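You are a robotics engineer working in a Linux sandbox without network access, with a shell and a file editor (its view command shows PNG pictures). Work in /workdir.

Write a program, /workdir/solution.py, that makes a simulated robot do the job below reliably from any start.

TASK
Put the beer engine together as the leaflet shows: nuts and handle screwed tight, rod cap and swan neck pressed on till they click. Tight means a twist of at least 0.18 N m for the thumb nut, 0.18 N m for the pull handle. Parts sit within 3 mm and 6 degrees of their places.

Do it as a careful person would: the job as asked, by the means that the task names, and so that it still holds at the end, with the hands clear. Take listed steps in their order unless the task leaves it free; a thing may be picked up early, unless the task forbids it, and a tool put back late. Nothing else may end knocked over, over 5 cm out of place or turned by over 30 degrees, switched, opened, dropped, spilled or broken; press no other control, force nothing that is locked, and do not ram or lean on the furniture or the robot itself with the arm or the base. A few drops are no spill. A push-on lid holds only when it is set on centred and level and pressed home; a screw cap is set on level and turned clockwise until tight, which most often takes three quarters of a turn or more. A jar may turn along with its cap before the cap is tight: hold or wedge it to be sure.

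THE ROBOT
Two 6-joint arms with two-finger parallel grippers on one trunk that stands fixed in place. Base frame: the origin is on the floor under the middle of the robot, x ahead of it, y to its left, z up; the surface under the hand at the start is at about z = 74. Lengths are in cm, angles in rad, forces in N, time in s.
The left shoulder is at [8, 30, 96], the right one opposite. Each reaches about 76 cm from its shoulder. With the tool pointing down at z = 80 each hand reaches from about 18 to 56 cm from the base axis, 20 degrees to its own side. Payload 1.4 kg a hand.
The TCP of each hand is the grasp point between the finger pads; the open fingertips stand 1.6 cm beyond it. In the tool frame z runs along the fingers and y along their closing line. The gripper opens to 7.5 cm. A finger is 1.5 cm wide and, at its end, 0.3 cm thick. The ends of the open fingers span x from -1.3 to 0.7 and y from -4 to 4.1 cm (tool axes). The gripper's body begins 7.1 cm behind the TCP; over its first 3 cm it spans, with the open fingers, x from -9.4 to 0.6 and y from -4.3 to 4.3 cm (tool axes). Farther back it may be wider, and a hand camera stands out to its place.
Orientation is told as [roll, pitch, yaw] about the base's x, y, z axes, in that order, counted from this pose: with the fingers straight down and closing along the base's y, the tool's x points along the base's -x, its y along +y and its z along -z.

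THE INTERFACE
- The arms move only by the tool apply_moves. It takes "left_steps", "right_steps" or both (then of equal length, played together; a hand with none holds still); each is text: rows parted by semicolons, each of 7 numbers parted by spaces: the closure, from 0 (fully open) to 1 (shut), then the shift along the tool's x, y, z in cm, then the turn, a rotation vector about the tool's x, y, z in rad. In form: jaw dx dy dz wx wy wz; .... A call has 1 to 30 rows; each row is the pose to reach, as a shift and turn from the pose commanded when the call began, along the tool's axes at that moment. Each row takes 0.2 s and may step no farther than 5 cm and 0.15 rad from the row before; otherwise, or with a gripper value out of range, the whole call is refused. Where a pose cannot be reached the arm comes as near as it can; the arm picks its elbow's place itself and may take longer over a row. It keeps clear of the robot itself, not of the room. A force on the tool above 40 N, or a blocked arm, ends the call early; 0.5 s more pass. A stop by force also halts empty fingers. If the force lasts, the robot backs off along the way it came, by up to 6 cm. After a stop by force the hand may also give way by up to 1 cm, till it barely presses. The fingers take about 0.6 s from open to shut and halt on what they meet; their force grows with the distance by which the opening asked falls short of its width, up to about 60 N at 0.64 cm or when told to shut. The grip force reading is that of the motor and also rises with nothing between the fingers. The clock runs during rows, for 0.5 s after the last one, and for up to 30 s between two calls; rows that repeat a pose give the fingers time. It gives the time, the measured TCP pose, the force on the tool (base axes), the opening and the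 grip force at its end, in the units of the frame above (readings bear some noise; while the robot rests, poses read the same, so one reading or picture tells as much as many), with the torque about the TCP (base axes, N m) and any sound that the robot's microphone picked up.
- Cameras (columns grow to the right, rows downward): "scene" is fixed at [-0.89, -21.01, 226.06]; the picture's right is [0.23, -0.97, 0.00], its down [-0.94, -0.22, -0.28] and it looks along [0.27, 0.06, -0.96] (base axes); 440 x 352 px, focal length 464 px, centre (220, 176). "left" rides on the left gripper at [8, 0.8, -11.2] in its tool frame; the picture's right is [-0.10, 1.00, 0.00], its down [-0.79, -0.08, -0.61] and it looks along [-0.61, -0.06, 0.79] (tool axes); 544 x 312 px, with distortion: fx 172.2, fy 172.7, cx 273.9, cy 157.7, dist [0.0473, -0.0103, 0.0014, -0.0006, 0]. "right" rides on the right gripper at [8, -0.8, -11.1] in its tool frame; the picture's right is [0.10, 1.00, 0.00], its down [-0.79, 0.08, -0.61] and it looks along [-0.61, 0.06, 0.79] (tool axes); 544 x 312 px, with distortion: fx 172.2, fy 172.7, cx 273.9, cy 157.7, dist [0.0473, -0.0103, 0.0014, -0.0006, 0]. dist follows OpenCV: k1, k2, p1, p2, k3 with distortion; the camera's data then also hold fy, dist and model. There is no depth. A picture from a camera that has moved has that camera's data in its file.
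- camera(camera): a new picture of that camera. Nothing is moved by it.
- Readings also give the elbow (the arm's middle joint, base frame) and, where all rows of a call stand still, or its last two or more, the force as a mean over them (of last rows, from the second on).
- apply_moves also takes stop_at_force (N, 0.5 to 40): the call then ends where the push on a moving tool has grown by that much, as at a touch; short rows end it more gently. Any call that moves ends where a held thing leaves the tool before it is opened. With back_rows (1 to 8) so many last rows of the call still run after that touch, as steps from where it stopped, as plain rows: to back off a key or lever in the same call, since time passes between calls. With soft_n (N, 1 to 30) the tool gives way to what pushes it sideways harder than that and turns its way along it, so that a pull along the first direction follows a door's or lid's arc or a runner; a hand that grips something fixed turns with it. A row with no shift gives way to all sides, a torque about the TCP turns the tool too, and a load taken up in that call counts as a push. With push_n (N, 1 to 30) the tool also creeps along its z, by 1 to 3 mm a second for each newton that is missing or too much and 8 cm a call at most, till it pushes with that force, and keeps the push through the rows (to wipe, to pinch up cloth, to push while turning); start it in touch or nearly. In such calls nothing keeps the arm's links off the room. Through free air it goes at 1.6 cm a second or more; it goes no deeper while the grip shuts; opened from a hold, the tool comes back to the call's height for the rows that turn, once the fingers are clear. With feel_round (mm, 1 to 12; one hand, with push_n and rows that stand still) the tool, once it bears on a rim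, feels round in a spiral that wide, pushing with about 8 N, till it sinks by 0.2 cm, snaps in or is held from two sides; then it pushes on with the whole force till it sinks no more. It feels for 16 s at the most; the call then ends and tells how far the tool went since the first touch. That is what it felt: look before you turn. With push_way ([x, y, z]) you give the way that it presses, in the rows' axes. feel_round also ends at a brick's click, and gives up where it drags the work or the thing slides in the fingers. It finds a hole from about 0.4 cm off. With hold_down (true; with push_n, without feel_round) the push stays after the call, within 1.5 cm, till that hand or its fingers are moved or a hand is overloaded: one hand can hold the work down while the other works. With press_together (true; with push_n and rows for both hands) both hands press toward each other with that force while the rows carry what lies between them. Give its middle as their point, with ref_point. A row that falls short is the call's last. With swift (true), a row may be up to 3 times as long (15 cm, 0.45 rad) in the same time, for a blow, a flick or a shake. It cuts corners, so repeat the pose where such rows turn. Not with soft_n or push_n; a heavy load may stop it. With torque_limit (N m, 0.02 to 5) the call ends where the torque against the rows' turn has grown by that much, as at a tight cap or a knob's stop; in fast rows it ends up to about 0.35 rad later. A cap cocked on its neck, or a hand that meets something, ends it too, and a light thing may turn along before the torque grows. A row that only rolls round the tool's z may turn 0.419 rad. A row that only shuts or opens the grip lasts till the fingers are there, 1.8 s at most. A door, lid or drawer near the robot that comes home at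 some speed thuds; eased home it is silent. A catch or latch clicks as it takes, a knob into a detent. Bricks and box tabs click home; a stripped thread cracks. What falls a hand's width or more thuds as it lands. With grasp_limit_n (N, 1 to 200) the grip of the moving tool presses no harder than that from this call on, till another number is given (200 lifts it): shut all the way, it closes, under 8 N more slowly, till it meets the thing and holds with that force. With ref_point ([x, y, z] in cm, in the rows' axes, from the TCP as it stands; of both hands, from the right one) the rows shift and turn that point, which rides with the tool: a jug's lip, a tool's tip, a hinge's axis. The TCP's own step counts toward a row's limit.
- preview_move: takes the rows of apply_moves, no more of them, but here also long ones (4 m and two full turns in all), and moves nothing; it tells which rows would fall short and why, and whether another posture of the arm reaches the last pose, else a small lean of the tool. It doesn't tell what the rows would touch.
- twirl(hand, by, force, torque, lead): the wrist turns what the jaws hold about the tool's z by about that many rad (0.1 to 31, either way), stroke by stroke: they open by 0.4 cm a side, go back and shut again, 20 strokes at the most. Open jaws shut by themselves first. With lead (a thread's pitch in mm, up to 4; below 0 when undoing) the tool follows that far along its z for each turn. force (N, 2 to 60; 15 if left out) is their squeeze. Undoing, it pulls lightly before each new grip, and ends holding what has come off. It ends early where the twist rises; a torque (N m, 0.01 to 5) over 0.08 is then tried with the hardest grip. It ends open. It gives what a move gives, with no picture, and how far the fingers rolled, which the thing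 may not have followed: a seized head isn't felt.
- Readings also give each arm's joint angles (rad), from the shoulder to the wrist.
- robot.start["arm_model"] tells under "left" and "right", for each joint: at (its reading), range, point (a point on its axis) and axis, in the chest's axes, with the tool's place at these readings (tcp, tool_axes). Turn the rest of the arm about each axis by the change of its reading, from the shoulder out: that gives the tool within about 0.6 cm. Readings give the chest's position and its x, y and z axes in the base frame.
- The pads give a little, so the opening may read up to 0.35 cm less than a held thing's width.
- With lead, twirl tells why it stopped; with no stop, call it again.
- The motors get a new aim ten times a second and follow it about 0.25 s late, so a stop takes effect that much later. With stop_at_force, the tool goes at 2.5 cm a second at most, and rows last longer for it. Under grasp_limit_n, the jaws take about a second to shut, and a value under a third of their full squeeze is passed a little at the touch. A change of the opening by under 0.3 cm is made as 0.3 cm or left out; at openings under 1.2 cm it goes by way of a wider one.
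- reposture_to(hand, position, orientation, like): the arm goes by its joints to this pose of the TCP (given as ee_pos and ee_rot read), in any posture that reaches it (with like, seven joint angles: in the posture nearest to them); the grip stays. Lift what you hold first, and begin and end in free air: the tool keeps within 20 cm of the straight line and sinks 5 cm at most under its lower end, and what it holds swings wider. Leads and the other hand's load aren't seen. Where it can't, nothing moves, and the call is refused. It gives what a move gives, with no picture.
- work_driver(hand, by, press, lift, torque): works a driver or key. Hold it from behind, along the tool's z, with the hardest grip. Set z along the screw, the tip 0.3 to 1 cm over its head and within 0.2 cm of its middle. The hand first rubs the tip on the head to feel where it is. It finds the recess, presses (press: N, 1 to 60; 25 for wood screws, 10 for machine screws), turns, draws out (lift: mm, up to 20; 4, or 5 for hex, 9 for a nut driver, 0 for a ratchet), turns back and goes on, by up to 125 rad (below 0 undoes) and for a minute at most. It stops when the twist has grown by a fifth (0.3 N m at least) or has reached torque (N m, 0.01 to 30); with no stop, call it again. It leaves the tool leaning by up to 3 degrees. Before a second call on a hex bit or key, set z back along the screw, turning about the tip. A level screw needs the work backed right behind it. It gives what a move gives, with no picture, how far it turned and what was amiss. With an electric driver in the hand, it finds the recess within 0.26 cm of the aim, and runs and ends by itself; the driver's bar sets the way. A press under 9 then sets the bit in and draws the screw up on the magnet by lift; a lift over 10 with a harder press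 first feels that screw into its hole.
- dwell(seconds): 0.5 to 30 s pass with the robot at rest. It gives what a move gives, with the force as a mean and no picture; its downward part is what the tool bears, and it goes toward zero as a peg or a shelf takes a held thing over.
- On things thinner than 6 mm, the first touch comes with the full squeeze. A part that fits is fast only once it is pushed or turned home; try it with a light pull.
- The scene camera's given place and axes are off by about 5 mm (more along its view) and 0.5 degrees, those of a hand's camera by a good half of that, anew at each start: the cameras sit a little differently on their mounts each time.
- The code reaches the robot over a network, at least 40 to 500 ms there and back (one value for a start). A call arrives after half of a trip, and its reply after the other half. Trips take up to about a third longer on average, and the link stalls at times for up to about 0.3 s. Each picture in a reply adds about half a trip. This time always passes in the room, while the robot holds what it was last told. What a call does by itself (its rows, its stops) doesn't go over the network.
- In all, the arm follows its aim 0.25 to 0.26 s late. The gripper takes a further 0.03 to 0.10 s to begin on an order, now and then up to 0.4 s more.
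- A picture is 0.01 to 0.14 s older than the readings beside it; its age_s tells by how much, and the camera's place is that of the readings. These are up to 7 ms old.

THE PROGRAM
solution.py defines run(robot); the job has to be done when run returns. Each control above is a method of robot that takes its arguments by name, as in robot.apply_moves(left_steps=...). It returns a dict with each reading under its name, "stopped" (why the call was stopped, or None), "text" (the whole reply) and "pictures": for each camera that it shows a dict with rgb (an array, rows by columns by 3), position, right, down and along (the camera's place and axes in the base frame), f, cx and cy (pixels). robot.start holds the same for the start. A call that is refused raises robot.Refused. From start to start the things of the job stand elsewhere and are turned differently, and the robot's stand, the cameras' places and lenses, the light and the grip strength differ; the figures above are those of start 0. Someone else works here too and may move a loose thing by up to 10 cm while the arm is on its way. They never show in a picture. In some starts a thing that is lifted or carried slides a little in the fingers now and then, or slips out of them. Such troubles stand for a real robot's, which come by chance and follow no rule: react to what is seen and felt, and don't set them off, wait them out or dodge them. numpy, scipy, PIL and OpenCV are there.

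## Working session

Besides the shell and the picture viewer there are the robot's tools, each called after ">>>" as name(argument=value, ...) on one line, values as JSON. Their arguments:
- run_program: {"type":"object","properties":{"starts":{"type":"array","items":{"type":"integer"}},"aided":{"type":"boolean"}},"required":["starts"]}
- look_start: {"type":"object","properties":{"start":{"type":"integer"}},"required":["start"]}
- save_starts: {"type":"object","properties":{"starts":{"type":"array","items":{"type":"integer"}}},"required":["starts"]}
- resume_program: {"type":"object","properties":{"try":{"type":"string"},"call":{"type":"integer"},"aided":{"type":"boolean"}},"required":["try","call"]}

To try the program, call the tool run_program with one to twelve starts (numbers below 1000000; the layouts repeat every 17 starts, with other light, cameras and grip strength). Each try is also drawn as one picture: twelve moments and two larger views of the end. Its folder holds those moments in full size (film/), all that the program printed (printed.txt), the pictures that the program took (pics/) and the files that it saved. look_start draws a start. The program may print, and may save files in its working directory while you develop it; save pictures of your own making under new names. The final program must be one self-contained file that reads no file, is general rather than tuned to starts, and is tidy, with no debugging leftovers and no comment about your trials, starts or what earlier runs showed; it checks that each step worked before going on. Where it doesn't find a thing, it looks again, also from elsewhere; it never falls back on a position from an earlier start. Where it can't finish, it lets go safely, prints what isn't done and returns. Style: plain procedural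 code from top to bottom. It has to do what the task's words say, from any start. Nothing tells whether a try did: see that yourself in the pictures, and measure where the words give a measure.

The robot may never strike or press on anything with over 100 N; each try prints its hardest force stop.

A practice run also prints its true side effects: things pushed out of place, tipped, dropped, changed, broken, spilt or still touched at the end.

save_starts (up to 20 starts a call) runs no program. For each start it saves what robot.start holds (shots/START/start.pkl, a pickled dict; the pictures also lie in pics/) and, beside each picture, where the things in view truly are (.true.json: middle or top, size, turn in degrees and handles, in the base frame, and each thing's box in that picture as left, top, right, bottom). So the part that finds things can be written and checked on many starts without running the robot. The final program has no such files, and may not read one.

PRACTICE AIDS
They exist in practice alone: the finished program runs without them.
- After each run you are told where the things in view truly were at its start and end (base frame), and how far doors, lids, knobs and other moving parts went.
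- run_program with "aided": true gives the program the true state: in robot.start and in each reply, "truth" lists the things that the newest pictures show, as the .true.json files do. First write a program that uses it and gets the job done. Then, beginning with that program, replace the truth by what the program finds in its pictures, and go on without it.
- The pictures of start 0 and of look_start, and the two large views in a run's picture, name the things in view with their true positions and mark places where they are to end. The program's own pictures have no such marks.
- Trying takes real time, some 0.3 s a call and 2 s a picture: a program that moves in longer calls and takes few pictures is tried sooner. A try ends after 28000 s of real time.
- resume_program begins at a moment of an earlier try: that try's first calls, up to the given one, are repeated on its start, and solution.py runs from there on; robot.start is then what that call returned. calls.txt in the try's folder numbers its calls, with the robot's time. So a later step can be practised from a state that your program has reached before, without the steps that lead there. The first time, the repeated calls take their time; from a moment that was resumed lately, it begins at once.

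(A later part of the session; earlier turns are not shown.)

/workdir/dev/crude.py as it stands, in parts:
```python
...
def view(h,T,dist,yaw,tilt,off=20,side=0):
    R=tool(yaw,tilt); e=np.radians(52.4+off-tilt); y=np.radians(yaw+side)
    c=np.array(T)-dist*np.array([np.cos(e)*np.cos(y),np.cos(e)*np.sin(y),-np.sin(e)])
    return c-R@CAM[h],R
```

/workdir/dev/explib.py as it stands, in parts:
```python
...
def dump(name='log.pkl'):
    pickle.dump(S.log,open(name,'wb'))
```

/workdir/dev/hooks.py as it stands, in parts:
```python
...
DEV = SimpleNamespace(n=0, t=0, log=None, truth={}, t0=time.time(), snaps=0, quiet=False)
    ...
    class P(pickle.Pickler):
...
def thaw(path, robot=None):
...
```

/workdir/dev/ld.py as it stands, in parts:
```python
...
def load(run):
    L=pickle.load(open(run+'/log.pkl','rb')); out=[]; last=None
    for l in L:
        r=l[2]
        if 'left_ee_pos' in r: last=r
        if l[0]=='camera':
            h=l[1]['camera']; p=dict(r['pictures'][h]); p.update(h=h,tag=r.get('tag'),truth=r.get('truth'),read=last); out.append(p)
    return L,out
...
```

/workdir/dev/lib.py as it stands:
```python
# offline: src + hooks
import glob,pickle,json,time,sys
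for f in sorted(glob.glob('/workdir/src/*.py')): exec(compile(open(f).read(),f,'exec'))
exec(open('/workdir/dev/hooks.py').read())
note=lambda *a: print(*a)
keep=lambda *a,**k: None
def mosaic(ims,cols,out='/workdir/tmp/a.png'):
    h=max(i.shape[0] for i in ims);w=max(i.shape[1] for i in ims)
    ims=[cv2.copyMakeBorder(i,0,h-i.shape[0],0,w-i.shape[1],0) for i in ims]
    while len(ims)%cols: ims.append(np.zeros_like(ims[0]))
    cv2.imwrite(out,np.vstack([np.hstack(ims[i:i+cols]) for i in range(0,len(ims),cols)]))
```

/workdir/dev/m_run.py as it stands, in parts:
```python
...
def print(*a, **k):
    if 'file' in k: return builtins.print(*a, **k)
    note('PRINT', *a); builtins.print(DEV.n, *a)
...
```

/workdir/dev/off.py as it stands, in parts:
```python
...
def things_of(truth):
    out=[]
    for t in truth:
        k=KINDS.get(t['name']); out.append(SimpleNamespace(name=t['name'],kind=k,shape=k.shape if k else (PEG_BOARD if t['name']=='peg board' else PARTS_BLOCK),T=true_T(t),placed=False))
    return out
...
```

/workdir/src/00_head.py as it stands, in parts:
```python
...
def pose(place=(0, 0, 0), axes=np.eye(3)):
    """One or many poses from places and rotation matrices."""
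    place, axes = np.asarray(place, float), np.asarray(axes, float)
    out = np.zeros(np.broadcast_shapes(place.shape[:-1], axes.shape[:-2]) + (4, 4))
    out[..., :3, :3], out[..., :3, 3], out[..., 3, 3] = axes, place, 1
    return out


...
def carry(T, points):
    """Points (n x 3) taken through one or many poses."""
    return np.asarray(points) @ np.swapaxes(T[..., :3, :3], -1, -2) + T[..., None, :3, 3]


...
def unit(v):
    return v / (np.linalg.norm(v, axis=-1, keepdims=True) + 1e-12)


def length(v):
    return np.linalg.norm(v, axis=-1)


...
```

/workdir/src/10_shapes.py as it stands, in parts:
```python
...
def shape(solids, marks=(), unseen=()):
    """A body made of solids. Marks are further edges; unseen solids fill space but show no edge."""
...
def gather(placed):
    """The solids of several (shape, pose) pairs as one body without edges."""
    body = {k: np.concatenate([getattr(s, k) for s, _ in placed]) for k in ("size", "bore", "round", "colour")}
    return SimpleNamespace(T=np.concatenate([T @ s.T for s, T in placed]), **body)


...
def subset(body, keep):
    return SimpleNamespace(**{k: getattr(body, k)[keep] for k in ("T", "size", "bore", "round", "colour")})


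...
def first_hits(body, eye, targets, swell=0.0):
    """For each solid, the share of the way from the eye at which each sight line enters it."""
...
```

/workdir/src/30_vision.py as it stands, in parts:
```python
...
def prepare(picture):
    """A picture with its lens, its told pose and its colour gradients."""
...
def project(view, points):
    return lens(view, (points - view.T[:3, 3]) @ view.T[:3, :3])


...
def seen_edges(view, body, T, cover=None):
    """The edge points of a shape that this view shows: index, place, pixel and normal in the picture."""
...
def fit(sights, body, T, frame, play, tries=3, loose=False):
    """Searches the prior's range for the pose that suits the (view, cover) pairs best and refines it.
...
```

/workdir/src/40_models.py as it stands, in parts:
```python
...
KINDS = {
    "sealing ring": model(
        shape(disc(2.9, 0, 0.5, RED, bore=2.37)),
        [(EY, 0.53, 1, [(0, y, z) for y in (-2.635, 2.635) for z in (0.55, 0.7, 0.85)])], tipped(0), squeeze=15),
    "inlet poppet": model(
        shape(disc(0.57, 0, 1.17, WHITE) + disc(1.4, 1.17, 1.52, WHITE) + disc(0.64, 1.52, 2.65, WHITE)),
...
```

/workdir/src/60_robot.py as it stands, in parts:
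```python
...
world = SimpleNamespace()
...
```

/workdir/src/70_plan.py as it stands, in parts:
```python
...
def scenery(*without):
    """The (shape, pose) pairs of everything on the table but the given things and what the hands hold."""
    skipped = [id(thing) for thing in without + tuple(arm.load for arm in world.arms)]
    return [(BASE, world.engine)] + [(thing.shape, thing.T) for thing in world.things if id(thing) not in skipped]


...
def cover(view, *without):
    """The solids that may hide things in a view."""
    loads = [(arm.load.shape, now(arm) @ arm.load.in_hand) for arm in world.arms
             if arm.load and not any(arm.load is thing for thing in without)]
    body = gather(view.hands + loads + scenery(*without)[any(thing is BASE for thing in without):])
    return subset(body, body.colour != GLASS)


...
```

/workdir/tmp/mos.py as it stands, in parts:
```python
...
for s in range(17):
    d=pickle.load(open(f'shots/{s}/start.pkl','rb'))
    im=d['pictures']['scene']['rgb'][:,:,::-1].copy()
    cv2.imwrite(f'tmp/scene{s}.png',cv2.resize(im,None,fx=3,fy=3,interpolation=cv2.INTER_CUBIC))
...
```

```bash
cd /workdir; cat dev/hooks.py; cat dev/sum.py dev/lg.py dev/sn.py; ls runs/*/ck/*survey*
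```

```text
# ================================================================ DEV LAYER
import os, pickle, time, traceback, copy, glob
np.set_printoptions(precision=2, suppress=True, linewidth=200)
DEV = SimpleNamespace(n=0, t=0, log=None, truth={}, t0=time.time(), snaps=0, quiet=False)
BOSS=[(57.4,-13),(52.5,16),(51.6,17.2),(63,8),(58.5,3),(62,-3),(57.5,8),(56.5,-2),(60,7),(62.5,-2),(57.5,3),(57,-13),(56,1),(57,7),(62.5,9),(62.5,-12),(62.5,-13)]

def note(*a):
    if DEV.log is None: DEV.log = open('log.txt', 'a')
    print(f'[{DEV.n} {DEV.t:.0f}s {time.time()-DEV.t0:.0f}r]', *a, file=DEV.log, flush=True)

def six(T):
    v = untwist(T); return f'{v[:3]} {np.degrees(v[3:]).round(1)}'

def eng(T):
    L = inverse(world.engine) @ T
    return f'{L[:3,3]} z{np.degrees(L[:2,2]).round(1)} yaw{np.degrees(heading(L)):.1f}'

def keep_truth(r):
    tr = r.get('truth') if isinstance(r, dict) else None
    if tr:
        tr = tr['things'] if isinstance(tr, dict) else tr
        DEV.last = tr
        for name in {t['name'] for t in tr}:
            new = [t for t in tr if t['name'] == name]
            old = DEV.truth.get(name, [])
            if name == 'thumb nut' and len(new) == 1 and old:
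                old = sorted(old, key=lambda t: -length(np.array(t['centre']) - new[0]['centre']))
                if len(old) == 2 or length(np.array(old[0]['centre']) - new[0]['centre']) > 1: new = new + old[:1]
            DEV.truth[name] = new

def truth_of(part):
    c = centre_of(part)[:3, 3]
    ts = [t for t in getattr(DEV, 'last', []) if t['name'] == part.name]
    if not ts: return ''
    t = min(ts, key=lambda t: length(t['centre'] - c))
    return f"est-true {c - t['centre']} true tilt {t['tilt']} yaw {t['yaw']} (est {np.degrees(heading(part.T)):.0f}) z {t['foot_top_z']}"

_call = call
def call(name, **a):
    r = _call(name, **a)
    DEV.n += 1; DEV.t = r.get('t', DEV.t); keep_truth(r)
    if name != 'camera':
        side = 'left' if 'left_steps' in a or a.get('hand') == 'left' else 'right'; arm = world.arms[side == 'right']
        opts = {k: v for k, v in a.items() if not k.endswith('_steps')}
        rows = a.get(side + '_steps', '').count(';') + 1
        extra = [l for l in r['text'].split('\n') if l.strip() and not l.startswith(('t:', 'left_', 'right_', 'chest')) and 'joints allow' not in l]
        if not DEV.quiet or r['stopped']:
            note('  .', side[0], rows, opts or '', 'at', (inverse(world.engine) @ now(arm))[:3, 3] if hasattr(world, 'engine') else '', 'F', arm.force.round().astype(int), 'w', arm.width, r['stopped'] or '', ' '.join(extra)[:260])
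    return r

_prepare = prepare
def prepare(picture):
    v = _prepare(picture); v.picture = picture; return v

def crop(view, focus, half, drawn=(), n=360):
    eye = view.T[:3, 3]; d = unit(focus - eye); r = unit(np.cross(d, EZ)); dn = np.cross(d, r); D = length(focus - eye)
    g = np.linspace(-half, half, n); P = focus + g[None, :, None] * r + g[:, None, None] * dn
    uv = project(view, P).astype('f4')
    im = cv2.remap(view.picture['rgb'][:, :, ::-1], uv[..., 0], uv[..., 1], cv2.INTER_LANCZOS4)
    im = np.ascontiguousarray((255 * (im / 255.) ** .7).astype('u1'))
    for k, (body, T, cov) in enumerate(drawn):
        _, pts, _, _ = seen_edges(view, body, T, cov)
        for p in pts:
            w = (p - eye) * D / ((p - eye) @ d); u, v = (np.array([w @ r, w @ dn]) / half + 1) / 2 * (n - 1)
            if 0 <= u < n - 1 and 0 <= v < n - 1: im[int(v):int(v)+2, int(u):int(u)+2] = [(0, 255, 0), (0, 255, 255), (255, 0, 255), (255, 255, 0)][k % 4]
    return im

def snap(tag, views, focus, half, things=()):
    os.makedirs('snaps', exist_ok=True)
    ims = [crop(v, focus, half, [(BASE, world.engine, cover(v, BASE)) if t is BASE else (t.shape, t.T, cover(v, t)) for t in things if t is not None]) for v in views]
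    im = np.ascontiguousarray(np.hstack(ims)); cv2.putText(im, f'{DEV.n} {tag}', (3, 13), 0, .45, (0, 255, 0), 1)
    DEV.snaps += 1
    cv2.imwrite(f'snaps/{DEV.n:04d}_{DEV.snaps%10}_{tag.replace(" ", "_")}.jpg', im, [1, 92])

def freeze(obj):
    class P(pickle.Pickler):
        def persistent_id(self, o):
            return ids.get(id(o))
    ids = {id(world.robot): ('robot',), id(BASE): ('BASE',), id(PEG_BOARD): ('PEG_BOARD',), id(PARTS_BLOCK): ('PARTS_BLOCK',)}
    for name, k in KINDS.items(): ids[id(k)] = ('kind', name); ids[id(k.shape)] = ('shape', name)
    def gather_views(o):
        if isinstance(o, (list, tuple)): [gather_views(x) for x in o]
        elif isinstance(o, dict): [gather_views(x) for x in o.values()]
        elif hasattr(o, 'slant'):
            for f in ('rgb', 'gx', 'gy', 'slant'): ids[id(getattr(o, f))] = ('none',)
    gather_views(obj); gather_views(list(vars(world).values()))
    import io; b = io.BytesIO(); P(b).dump(obj); return b.getvalue()

def thaw(path, robot=None):
    class U(pickle.Unpickler):
        def persistent_load(self, k):
            return {'robot': lambda: robot, 'none': lambda: None, 'kind': lambda: KINDS[k[1]], 'shape': lambda: KINDS[k[1]].shape}.get(k[0], lambda: globals()[k[0]])()
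    d = U(open(path, 'rb')).load()
    vars(world).clear(); vars(world).update(d['world']); DEV.n = d['n']; DEV.truth = d.get('truth', {}); DEV.last = d.get('last', [])
    def mend(o):
        if isinstance(o, (list, tuple)): [mend(x) for x in o]
        elif isinstance(o, dict): [mend(x) for x in o.values()]
        elif hasattr(o, 'slant') and o.slant is None:
            v = _prepare(o.picture)
            for f in ('rgb', 'gx', 'gy', 'slant'): setattr(o, f, getattr(v, f))
    world.chance = np.random.default_rng(0)
    for t in world.things:
        if getattr(t, 'kind', None): t.shape = t.kind.shape
    for a in world.arms:
        for k, v in dict(synced=9, bearing=0, way_back=None).items(): vars(a).setdefault(k, v)
        a.balls = hand_balls(a.mount)
    for t in world.things:
        for k, v in dict(failures=[], doubts=0, lift=(getattr(t, 'sunk', 0) + 2.5) * EZ, lean=.025 if getattr(t, 'sunk', 0) else .008).items(): vars(t).setdefault(k, v)
    mend(d); return d

def keep(tag, **extra):
    os.makedirs('ck', exist_ok=True)
    open(f'ck/{DEV.n:04d}_{tag.replace(" ", "_")}.pkl', 'wb').write(freeze(dict(world=vars(world), n=DEV.n, truth=DEV.truth, last=getattr(DEV, 'last', []), **extra)))

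def true_T(t):
    n=t['name']; c=np.array(t['centre'],float); R=spin(EZ,t['yaw']*DEG)
    if n not in KINDS: return pose((c[0],c[1],74))@R
    k=KINDS[n]
    if n=='pivot pin': R=R@SIDEWAYS
    elif t['tilt']>20: R=R@spin(EY,-t['tilt']*DEG)
    return pose(c)@R@pose(-k.middle)

def things_of(truth):
    out=[]
    for t in truth:
        k=KINDS.get(t['name'])
        out.append(new_thing(t['name'],k.shape if k else {'peg board':PEG_BOARD,'parts block':PARTS_BLOCK}.get(t['name']) or shape([],unseen=box(-t['size'][0]/2,t['size'][0]/2,-t['size'][1]/2,t['size'][1]/2,0,t['size'][2],GLASS)),true_T(t)))
        sunk={'swan neck':1.8,'pull handle':1.4}.get(t['name'],0)
        if sunk: out[-1].lift=(sunk+2.5)*EZ; out[-1].lean=.025
    return out

def wrap_fn(name, after):
    if name not in globals(): return
    f = globals()[name]
    def g(*a, **k):
        r = f(*a, **k); after(r, *a, **k); return r
    globals()[name] = g

def _sight(r, view, part, *a, **k):
    note('sight', part.name, f'score {r.score:.2f}', r.counts, 'x', r.x.round(1), 'stand', (view.arm.stand @ inverse(view.arm.base))[:3, 3], truth_of(part))
    snap('sight ' + part.name, [view], centre_of(part)[:3, 3], max(2.5, .7 * part.kind.span.max()), [part])
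    keep('v sight ' + part.name, views=[view], part=part)
wrap_fn('sight', _sight)
wrap_fn('sight_engine', lambda r, view: note('engine seen', view.arm.side, None if r is None else six(inverse(view.T) @ r)))

def _load(r, arm, view):
    part = arm.load; part.T = view.tool @ part.in_hand
    note('load', part.name, f'score {r.score:.2f}', r.counts, 'x', r.x, truth_of(part))
    snap('load ' + part.name, [view], centre_of(part)[:3, 3], max(2.5, .7 * part.kind.span.max()), [part])
    keep('v load ' + part.name, views=[view], part=part)
wrap_fn('check_load', _load)

def _measure(r, arm, support=None, *a, **k):
    part = arm.load
    if k.get('afresh') and hasattr(DEV, 'G'): note('INHAND', part.name, six(pose((part.in_hand @ pose(part.kind.middle))[:3, 3] - (inverse(DEV.G) @ pose(part.kind.middle))[:3, 3], (part.in_hand @ DEV.G)[:3, :3])))
    note('measure', part.name, eng(part.T), 'scores', r.scores, r.counts, 'x', np.abs(r.x[:24]).reshape(4, 6).max(1).round(1), truth_of(part), ('| sup ' + eng(support.T)) if support else '')
    snap('measure ' + part.name, r.views, part.T[:3, 3], max(4, .55 * part.kind.span[:2].max()), [part, BASE, support])
    keep('v measure ' + part.name, views=r.views, part=part, support=support)
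wrap_fn('measure', _measure)

def _plan(m, part, *a, **k):
    T = inverse(world.engine) @ m.place @ m.G; DEV.G = m.G
    note('PLAN', part.name, m.arm.side, f'score {m.score:.2f} final {m.final} width {m.width} tilt {np.degrees(np.arccos(np.clip(-T[2,2],-1,1))):.0f} az {np.degrees(np.arctan2(-T[0,2],T[1,2])):.0f} G', m.G[:3, 3])
wrap_fn('plan_move', _plan)

def _seat(r, part):
    note('CHECK', part.name, eng(part.T), 'scores', r.scores, truth_of(part))
    snap('check ' + part.name, r.views, centre_of(part)[:3, 3], max(4, .6 * part.kind.span.max()), [part, BASE])
    keep('v check ' + part.name, views=r.views, part=part)
wrap_fn('check_seat', _seat)

_play = play_rows
def play_rows(arm, aims, jaws=None, **o):
    before = arm.aim; r = _play(arm, aims, jaws, **o)
    with open('moves.txt', 'a') as f:
        print(DEV.n, int(arm.side == 'right'), int(arm.load is not None), len(aims), *np.r_[joints(arm.side, np.concatenate([before[None], aims])[-2]), joints(arm.side, arm.aim), joints(arm.side, arm.read), arm.force, arm.torque].round(5), file=f)
    return r
#!/usr/bin/env python3
# sum.py run : one line per step
import sys,glob,re
r=sys.argv[1].split(':')
for run in sorted(glob.glob(f'/workdir/runs/{int(r[0]):03d}_'+(f'start{r[1]}' if len(r)>1 else '*'))):
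    out=[];cur=None
    for l in open(run+'/log.txt'):
        m=re.match(r'\[(\d+) (\d+)s \d+r\] (.*)',l)
        if not m: continue
        t=m[3]
        if t.startswith('STEP'): cur=dict(k=t.split()[1],n=m[1],m=0,p='',t=0,h=''); out.append(cur)
        if not cur: continue
        if t.startswith('measure'): cur['m']+=1
        if t.startswith('PLAN'): cur['p']+=re.search(r' (l|r)(eft|ight) ',t)[1]
        if t.startswith('PRINT') and 'done' not in t: cur['t']+=1
        h=re.search(r'heard: (\w+)',t)
        if h and h[1]!='snap': cur['h']+='/'+h[1]
    print(run.split('_')[-1],' '.join(f"{c['k']}@{c['n']}:{c['p']}{c['m']}{'!'*c['t']}{c['h']}" for c in out))
#!/usr/bin/env python3
# lg.py run[:start] [from] [to] [all] : compact log
import sys,glob,re
r=sys.argv[1].split(':'); a=int(sys.argv[2]) if len(sys.argv)>2 else 0; b=int(sys.argv[3]) if len(sys.argv)>3 else 1e9; al=len(sys.argv)>4
for run in sorted(glob.glob(f'/workdir/runs/{int(r[0]):03d}_'+(f'start{r[1]}' if len(r)>1 else '*'))):
  print('==',run.split('/')[-1])
  for l in open(run+'/log.txt'):
    m=re.match(r'\[(\d+) (\d+)s \d+r\] (.*)',l)
    if not m:
        if l.strip() and not l.startswith('  '): print(l.rstrip()[:150])
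        continue
    n=int(m[1]); t=m[3]
    if not a<=n<=b or t.startswith('engine seen') and 'None' not in t or t.startswith('Traceback'): continue
    if t.startswith('  .') and not al and not re.search(r'w [\d.]+ +\S',t): continue
    t=re.sub(r' yaw -?[\d.]+ \(est -?\d+\)','',t); t=re.sub(r' x \[[^\]]*\]','',t); t=re.sub(r'\] \[[\d ]+\]',']',t)
    t=re.sub(r' +',' ',t).replace('[ ','[').replace(' ]',']').replace(' 0.',' .').replace('[0.','[.').replace('-0.','-.').replace('est-true','e-t').replace('true tilt','tt').replace('scores','sc')
    t=re.sub(r'^measure [a-z ]+','m ',t); t=re.sub(r'^(sight|load) [a-z ]+score',r'\1',t)
    print(n,t[:230])
#!/usr/bin/env python3
# sn.py run from to [pattern] [scale] -> tmp/a.png mosaic of snaps
import sys,glob,cv2,numpy as np,os
r=sys.argv[1].split(":"); run=glob.glob(f"/workdir/runs/{int(r[0]):03d}_"+(f"start{r[1]}" if len(r)>1 else "*"))[0]; a,b=int(sys.argv[2]),int(sys.argv[3]); pat=sys.argv[4] if len(sys.argv)>4 else ''; sc=float(sys.argv[5]) if len(sys.argv)>5 else 1
fs=[f for f in sorted(glob.glob(run+'/snaps/*.jpg')) if a<=int(os.path.basename(f)[:4])<=b and pat in os.path.basename(f)]
tiles=[]
for f in fs:
    im=cv2.imread(f); tiles+=[im[:,i:i+360] for i in range(0,im.shape[1],360)]
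cols=4 if len(tiles)<=16 else 6
while len(tiles)%cols: tiles.append(np.zeros_like(tiles[0]))
im=np.vstack([np.hstack(tiles[i:i+cols]) for i in range(0,len(tiles),cols)])
if cols==6: sc*=.75
cv2.imwrite('/workdir/tmp/a.png',cv2.resize(im,None,fx=sc,fy=sc,interpolation=cv2.INTER_AREA)); print(len(fs),im.shape)
runs/035_start9/ck/1076_resurvey.pkl
runs/036_start12/ck/0048_survey.pkl
runs/036_start12/ck/0130_resurvey.pkl
runs/038_start0/ck/0048_survey.pkl
runs/038_start0/ck/0119_resurvey.pkl
runs/038_start1/ck/0048_survey.pkl
runs/038_start1/ck/0872_resurvey.pkl
runs/038_start1/ck/0935_resurvey.pkl
runs/038_start13/ck/0048_survey.pkl
runs/038_start13/ck/0117_resurvey.pkl
runs/038_start15/ck/0048_survey.pkl
runs/038_start15/ck/0091_resurvey.pkl
runs/038_start15/ck/0120_resurvey.pkl
runs/038_start15/ck/0149_resurvey.pkl
runs/038_start15/ck/0178_resurvey.pkl
runs/038_start15/ck/0207_resurvey.pkl
runs/038_start15/ck/0236_resurvey.pkl
runs/038_start15/ck/0265_resurvey.pkl
runs/038_start15/ck/0294_resurvey.pkl
runs/038_start16/ck/0048_survey.pkl
runs/038_start16/ck/0120_resurvey.pkl
runs/038_start3/ck/0048_survey.pkl
runs/038_start3/ck/0157_resurvey.pkl
runs/038_start3/ck/1320_resurvey.pkl
runs/038_start5/ck/0048_survey.pkl
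runs/038_start6/ck/0048_survey.pkl
runs/038_start6/ck/0121_resurvey.pkl
runs/038_start8/ck/0048_survey.pkl
runs/038_start8/ck/0137_resurvey.pkl
```

```bash
cd /workdir; for s in 1 3 5; do tail -n 1 runs/038_start$s/log.txt | cut -c1-100; done; nproc; free -g; cat > tmp/s1.py <<'E'
exec(open('/workdir/dev/lib.py').read())
d=thaw(sys.argv[1])
ims=[cv2.rotate(v.picture['rgb'][:,:,::-1],cv2.ROTATE_180) for v in d['views']]
mosaic(ims[:12],3)
print(d['scene'].size, {k:[(t['centre'],t['size'],t['yaw'],t['tilt']) for t in v] for k,v in DEV.truth.items() if k not in KINDS})
E
python3 tmp/s1.py runs/038_start0/ck/0048_survey.pkl
```

```text
[1282 2072s 3281r]   . r 14  at [ 55.35 -28.62  32.08] F [0 1 0] w 7.5  stops so far: 4

[1202 2002s 3735r]   . r 15  at [ 36.19 -38.52  32.06] F [2 0 2] w 4.23  
2
               total        used        free      shared  buff/cache   available
Mem:               3           0           3           0           0           3
Swap:              0           0           0
[440 352] {'parts block': [([48.8, 21.3, 75.0], [20.0, 15.0, 2.0], -96.0, 0)], 'peg board': [([56.8, -43.0, 75.7], [22.0, 12.0, 3.4], -125.0, 0)]}
```

View /workdir/tmp/a.png

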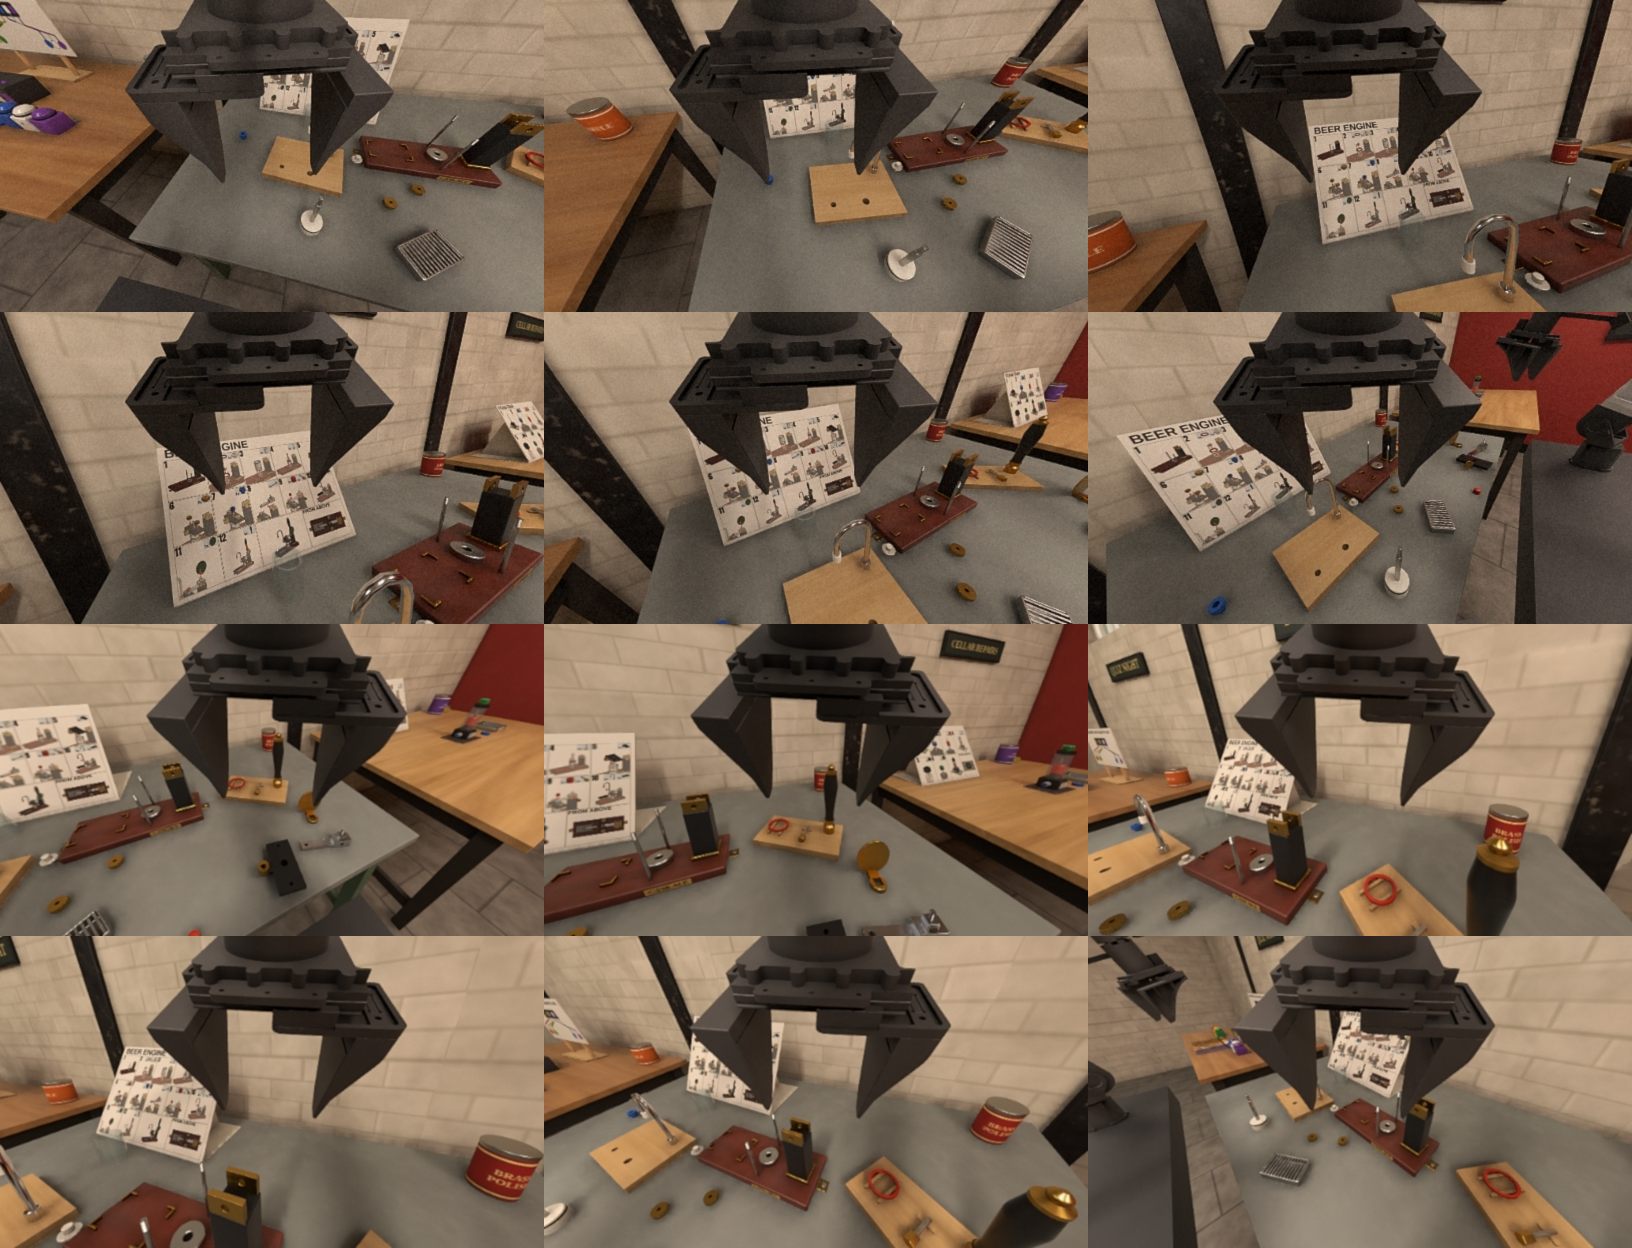

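```bash
cd /workdir; cat > tmp/s2.py <<'E'
exec(open('/workdir/dev/lib.py').read())
ims=[]
for s in range(17):
    st=pickle.load(open(f'shots/{s}/start.pkl','rb')); v=prepare(st['pictures']['scene'])
    x,y=np.meshgrid(np.arange(110,5,-.4),np.arange(80,-80,-.4),indexing='ij')
    uv=project(v,np.dstack([x,y,0*x+74])).astype('f4')
    im=cv2.remap(v.picture['rgb'][:,:,::-1],uv,None,cv2.INTER_CUBIC); im=np.ascontiguousarray(im); cv2.putText(im,str(s),(3,20),0,.7,(0,255,0),2); ims.append(im)
mosaic(ims,4)
for s in range(17):
    ts=json.load(open(f'shots/{s}/pics/000_scene.true.json'))['things']
    print(s,[(t['name'][:5],t['centre'],t['size'],t['yaw']) for t in ts if t['name'] not in KINDS and t['name'] not in('peg board','parts block')])
E
python3 tmp/s2.py
```

```text
0 []
1 []
2 []
3 []
4 []
5 []
6 []
7 []
8 []
9 []
10 []
11 []
12 []
13 []
14 []
15 []
16 []
```

View /workdir/tmp/a.png

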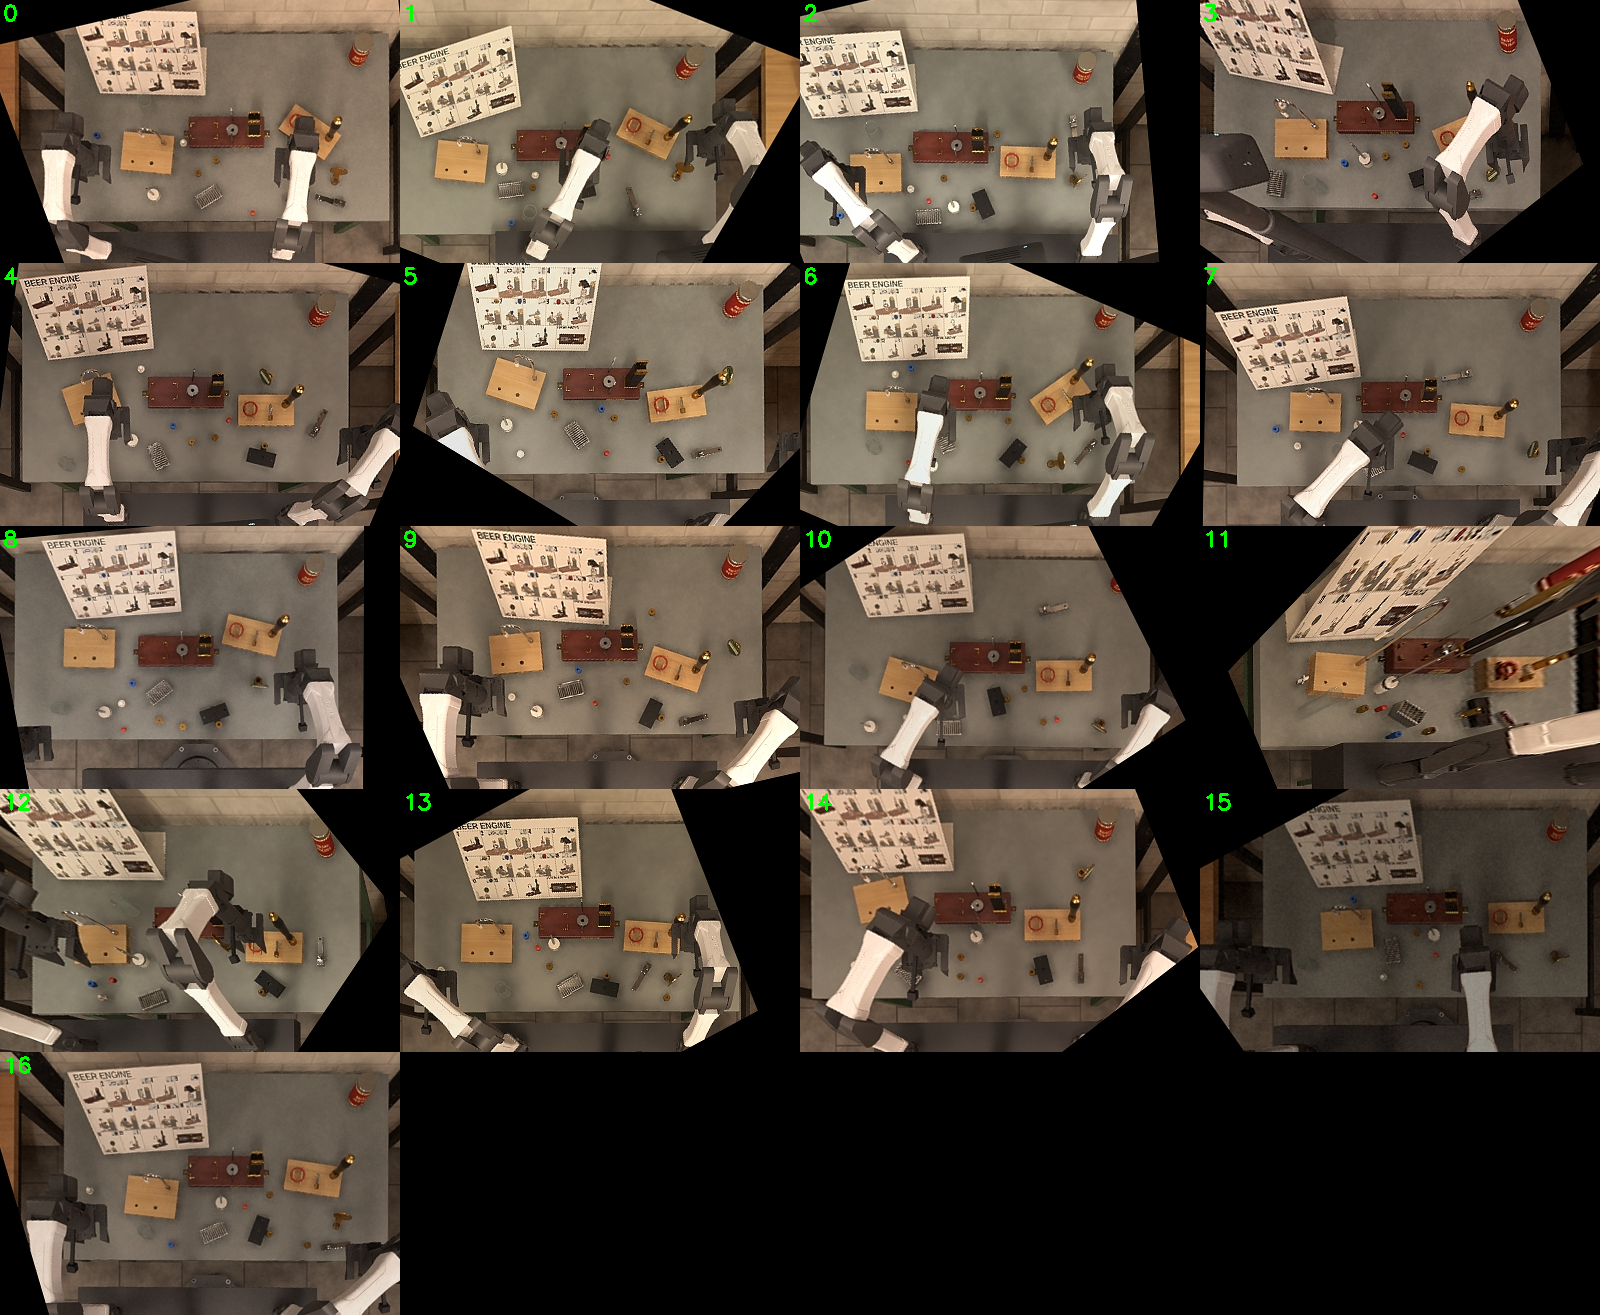

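```bash
cd /workdir; cat > tmp/s3.py <<'E'
exec(open('/workdir/dev/lib.py').read())
def rays(view, step):
    px=np.stack(np.meshgrid(*(np.arange(0,n,step) for n in view.size)),-1).astype('f4')
    K=np.array([[view.focal[0],0,view.centre[0]],[0,view.focal[1],view.centre[1]],[0,0,1]])
    u=cv2.undistortPoints(px.reshape(-1,1,2),K,view.dist)[:,0]
    return unit(np.column_stack([u,np.ones(len(u))]))@view.T[:3,:3].T, px.shape[:2]
out=[];TT={}
for f in sorted(glob.glob('runs/03[68]*/ck/0048_survey.pkl')):
    t0=time.time()
    d=thaw(f); views=d['views']
    world.things=things_of([t for ts in DEV.truth.values() for t in ts])
    line=[]
    for t in world.things:
        c=carry(t.T,[t.shape.edges[:,:3].mean(0)])[0]
        ss=[(v,cover(v,t)) for v in views]
        w=[len(seen_edges(v,t.shape,t.T,cv)[0])/length(v.T[:3,3]-c)**2 for v,cv in ss]
        ss=[ss[i] for i in np.argsort(w)[::-1][:6] if w[i]>0]
        r=fit(ss,t.shape,t.T,pose(c),(.6,.6,.1,0,0,.05),4)
        line.append(f"{t.name.split()[-1]}:{r.score:.2f}{(r.T-t.T)[:3,3].round(1)}"); t.T=r.T
    TT[f]=[(t.name,t.T) for t in world.things]
    print(f.split('/')[1],' '.join(line).replace('0.','.').replace('  ',' '))
    for k,v in enumerate(views):
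        dirs,sh=rays(v,2); eye=v.T[:3,3]
        placed=v.hands+scenery(); body=gather(placed); owner=np.concatenate([[i]*len(s.T) for i,(s,_) in enumerate(placed)])
        names=['hand']*len(v.hands)+['base']+[t.name for t in world.things]
        best=np.full(len(dirs),np.inf);lab=np.full(len(dirs),-1)
        for i in range(len(body.T)):
            c=body.T[i,:3,3]-eye; near=np.flatnonzero(length(np.cross(dirs,c))<length(body.size[i]))
            if len(near)==0: continue
            h=first_hits(subset(body,[i]),eye,eye+dirs[near])[0]; m=h<best[near]; best[near[m]]=h[m]; lab[near[m]]=i
        tt=(74-eye[2])/np.minimum(dirs[:,2],-1e-3); P=eye+dirs*tt[:,None]
        ontable=(lab<0)&(P[:,0]>28)&(P[:,0]<60)&(abs(P[:,1])<50)
        rgb=v.rgb[::2,::2].reshape(-1,3); tex=cv2.GaussianBlur(length(v.slant),(0,0),1.5)[::2,::2].ravel()
        if ontable.sum()<200: continue
        tab=np.median(rgb[ontable],0); L=np.log((rgb+8)/(tab+8))
        F=np.column_stack([L[:,0]-L[:,1],L[:,2]-L[:,1],L.mean(1),tex])
        code=np.where(lab>=0,owner[lab]*20+body.colour[lab],np.where(ontable,-1,-2)).reshape(sh).astype('f4')
        pure=(cv2.erode(code,np.ones((2,2)))==cv2.dilate(code,np.ones((2,2)))).ravel(); code=code.ravel().astype(int)
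        for c in np.unique(code):
            m=np.flatnonzero((code==c)&pure)
            if len(m)>3: out.append((f,k,'table' if c==-1 else 'rest' if c==-2 else names[c//20],c%20 if c>=0 else c,F[m[::len(m)//100+1]],tab))
pickle.dump((out,TT),open('tmp/col.pkl','wb'))
E
time OMP_NUM_THREADS=1 python3 tmp/s3.py
```

```text
036_start12 catcher:.53[-.2 .  .1] clip:.32[ .3 -.1 -. ] board:.37[ .4 -.2 -.1] piston:.50[-.1 .1 .2] pin:.33[ .5 -.2 -.1] cylinder:.25[-.  .3 -. ] head:.50[ .4 -.3 .1] neck:.32[-.3 .3 -. ] ring:.44[ .3 -.3 -. ] arm:.28[ .7 -.5 -.1] cap:.37[-.3 .1 -. ] bush:.31[-.4 . -. ] poppet:.31[-.4 -.  . ] nut:.60[ .  .1 -. ] nut:.48[ .4 -.1 -.1] handle:.42[ .8 -.3 -. ] block:.67[-.4 .1 . ]
038_start0 poppet:.52[ .1 -.  . ] nut:.57[ .1 -.1 -.1] nut:.56[ .2 -.2 -.1] ring:.50[ .3 -.4 -. ] bush:.31[-.2 -.1 -. ] arm:.28[ .1 -.7 .1] neck:.26[.1 .1 . ] catcher:.45[ .1 -.2 -.1] cylinder:.15[ .1 -.1 -.1] piston:.47[ . -.1 .2] head:.46[ . -.5 .3] pin:.34[ .2 -.4 . ] handle:.40[ .1 -.3 .1] block:.69[-.1 -.1 . ] clip:.33[ .3 -.6 .1] cap:.44[-. -.4 . ] board:.44[ .3 -.4 -.1]
038_start1 ring:.46[ .2 -.1 -.1] bush:.23[.1 .4 .1] piston:.43[.3 .6 .1] poppet:.49[.1 .4 .1] cap:.56[ .2 .1 -.1] nut:.57[.1 .4 .1] nut:.50[.1 .4 .1] catcher:.47[.1 .5 . ] pin:.33[.1 .1 . ] head:.54[.1 .3 . ] clip:.41[ .2 -.1 -.1] handle:.46[ .3 -.1 -. ] arm:.40[ .1 .2 -.1] board:.39[ .2 -.1 -.2] neck:.38[ .3 .8 -. ] cylinder:.31[. .4 .1] block:.60[.1 .5 .2] leaflet:.00[nan nan nan] tin:.00[nan nan nan]
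038_start13 neck:.33[ .  .3 -.1] poppet:.29[.2 .3 . ] piston:.51[.1 .1 .2] clip:.45[ .2 -.6 .2] handle:.48[ .4 -.4 -. ] catcher:.44[ .2 -.3 . ] bush:.44[ .1 .1 -. ] pin:.39[ .3 -.4 -. ] board:.44[ .3 -.3 -.1] nut:.53[ .1 -.1 . ] nut:.51[ .2 -.4 .2] arm:.40[ . -.2 .2] head:.47[ .1 -.2 .2] cap:.60[ .1 . -. ] cylinder:.25[. .1 .2] ring:.47[ .3 -.3 -.1] block:.67[.1 . .1] leaflet:.00[nan nan nan]
038_start15 handle:.44[ .1 -.4 -.1] poppet:.53[.1 .3 . ] block:.66[ .1 .2 -. ] head:.52[ . -.  .2] piston:.52[.1 . .1] cylinder:.28[.1 .5 .1] bush:.35[ .2 .2 -. ] pin:.37[-. -.3 -. ] ring:.47[ . -.2 -. ] catcher:.46[ .  .3 -.1] clip:.30[-.2 -.3 -.1] cap:.60[ .1 .1 -. ] neck:.31[.2 .3 . ] arm:.32[-.2 -.3 .1] nut:.57[ .  .2 -. ] nut:.56[ .1 .1 -.1] board:.38[ . -.3 -. ] leaflet:.00[nan nan nan]
038_start16 poppet:.38[ .2 -.2 . ] cylinder:.31[ .1 -.1 . ] piston:.51[ .2 -.3 . ] arm:.21[-.1 -.6 .2] pin:.31[ .1 -.8 . ] head:.55[ .1 -.5 .2] bush:.38[ .2 -.2 -. ] catcher:.46[ .1 -.4 -.2] clip:.31[ .2 -.7 -. ] neck:.30[ .2 -.  . ] block:.60[ .1 -.2 -. ] ring:.45[ .3 -.6 -. ] cap:.68[ .2 -.5 -. ] nut:.55[ .2 -.6 . ] nut:.37[-.2 -1.1 . ] handle:.44[ .4 -.9 -. ] leaflet:.00[nan nan nan] board:.36[ .2 -.7 .1]
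038_start3 clip:.37[ .2 -.2 .2] cap:.46[.2 .2 . ] piston:.45[.3 .2 .2] arm:.28[ .2 -.  .2] handle:.49[ .4 -.1 . ] catcher:.36[.3 .7 . ] pin:.36[ .3 -.1 -.1] neck:.32[ .4 .4 -. ] nut:.57[ .3 .1 -. ] nut:.61[ .3 -. -.1] head:.47[.2 .1 .2] poppet:.31[ .5 .5 -. ] bush:.44[.3 .3 . ] cylinder:.22[.1 .5 .1] block:.64[.2 .3 .1] ring:.47[ .4 -.1 -. ] board:.44[ .3 -.1 -.1]
038_start5 poppet:.44[.2 .4 .1] piston:.42[.2 .5 .2] arm:.34[ .5 . -.1] catcher:.47[ .3 .5 -.1] clip:.38[ .7 .1 -.1] nut:.61[ .3 .5 -. ] nut:.67[ .4 .4 -.1] handle:.54[ .7 .1 -.1] head:.60[.4 .2 . ] cylinder:.30[.2 .8 .1] cap:.64[ .3 .3 -. ] board:.48[ .5 .2 -.1] ring:.57[ .5 .2 -.1] bush:.58[ .4 .4 -.1] pin:.41[ .5 .1 -.1] neck:.38[ .3 .8 -.1] block:.69[.2 .5 .1]
038_start6 cylinder:.31[.2 .4 .1] arm:.30[ .2 -.2 .1] clip:.41[ .1 -.2 . ] cap:.47[.1 .2 . ] neck:.33[-.1 .4 -.1] board:.44[ .3 -.1 -.1] head:.54[.2 . .1] catcher:.48[ .3 .4 -.1] piston:.50[.2 .1 .1] bush:.41[ .3 .3 -. ] nut:.58[ .3 .2 -.1] nut:.64[ .3 -. -.1] handle:.50[ .5 -.1 -.1] ring:.50[ .4 -.1 -.1] poppet:.45[.3 .5 .1] pin:.35[ .4 -.1 -. ] block:.66[.2 .3 .1] leaflet:.00[nan nan nan]
038_start8 cap:.30[-.3 .4 . ] clip:.31[ .2 -.4 -.1] board:.29[ .4 -.2 -.1] head:.45[ .1 -.3 .1] nut:.42[-.1 -.2 -. ] nut:.37[ .1 -.1 . ] neck:.35[-.1 .1 -.1] bush:.38[ .1 -.1 . ] handle:.41[ .6 -.3 . ] poppet:.27[-.3 .3 . ] catcher:.31[ . -.1 -.1] ring:.38[ .4 -.2 -.1] piston:.28[-.2 .2 .2] cylinder:.15[. .3 .1] pin:.33[ .4 -.3 -.1] arm:.28[ .3 -.4 .1] block:.60[. . .1] tin:.00[nan nan nan]/workdir/tmp/s3.py:14: RuntimeWarning: Mean of empty slice.
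  c=carry(t.T,[t.shape.edges[:,:3].mean(0)])[0]
numpy/_core/_methods.py:136: RuntimeWarning: invalid value encountered in divide
  ret = um.true_divide(

real	1m23.523s
user	1m21.856s
sys	0m1.212s
```

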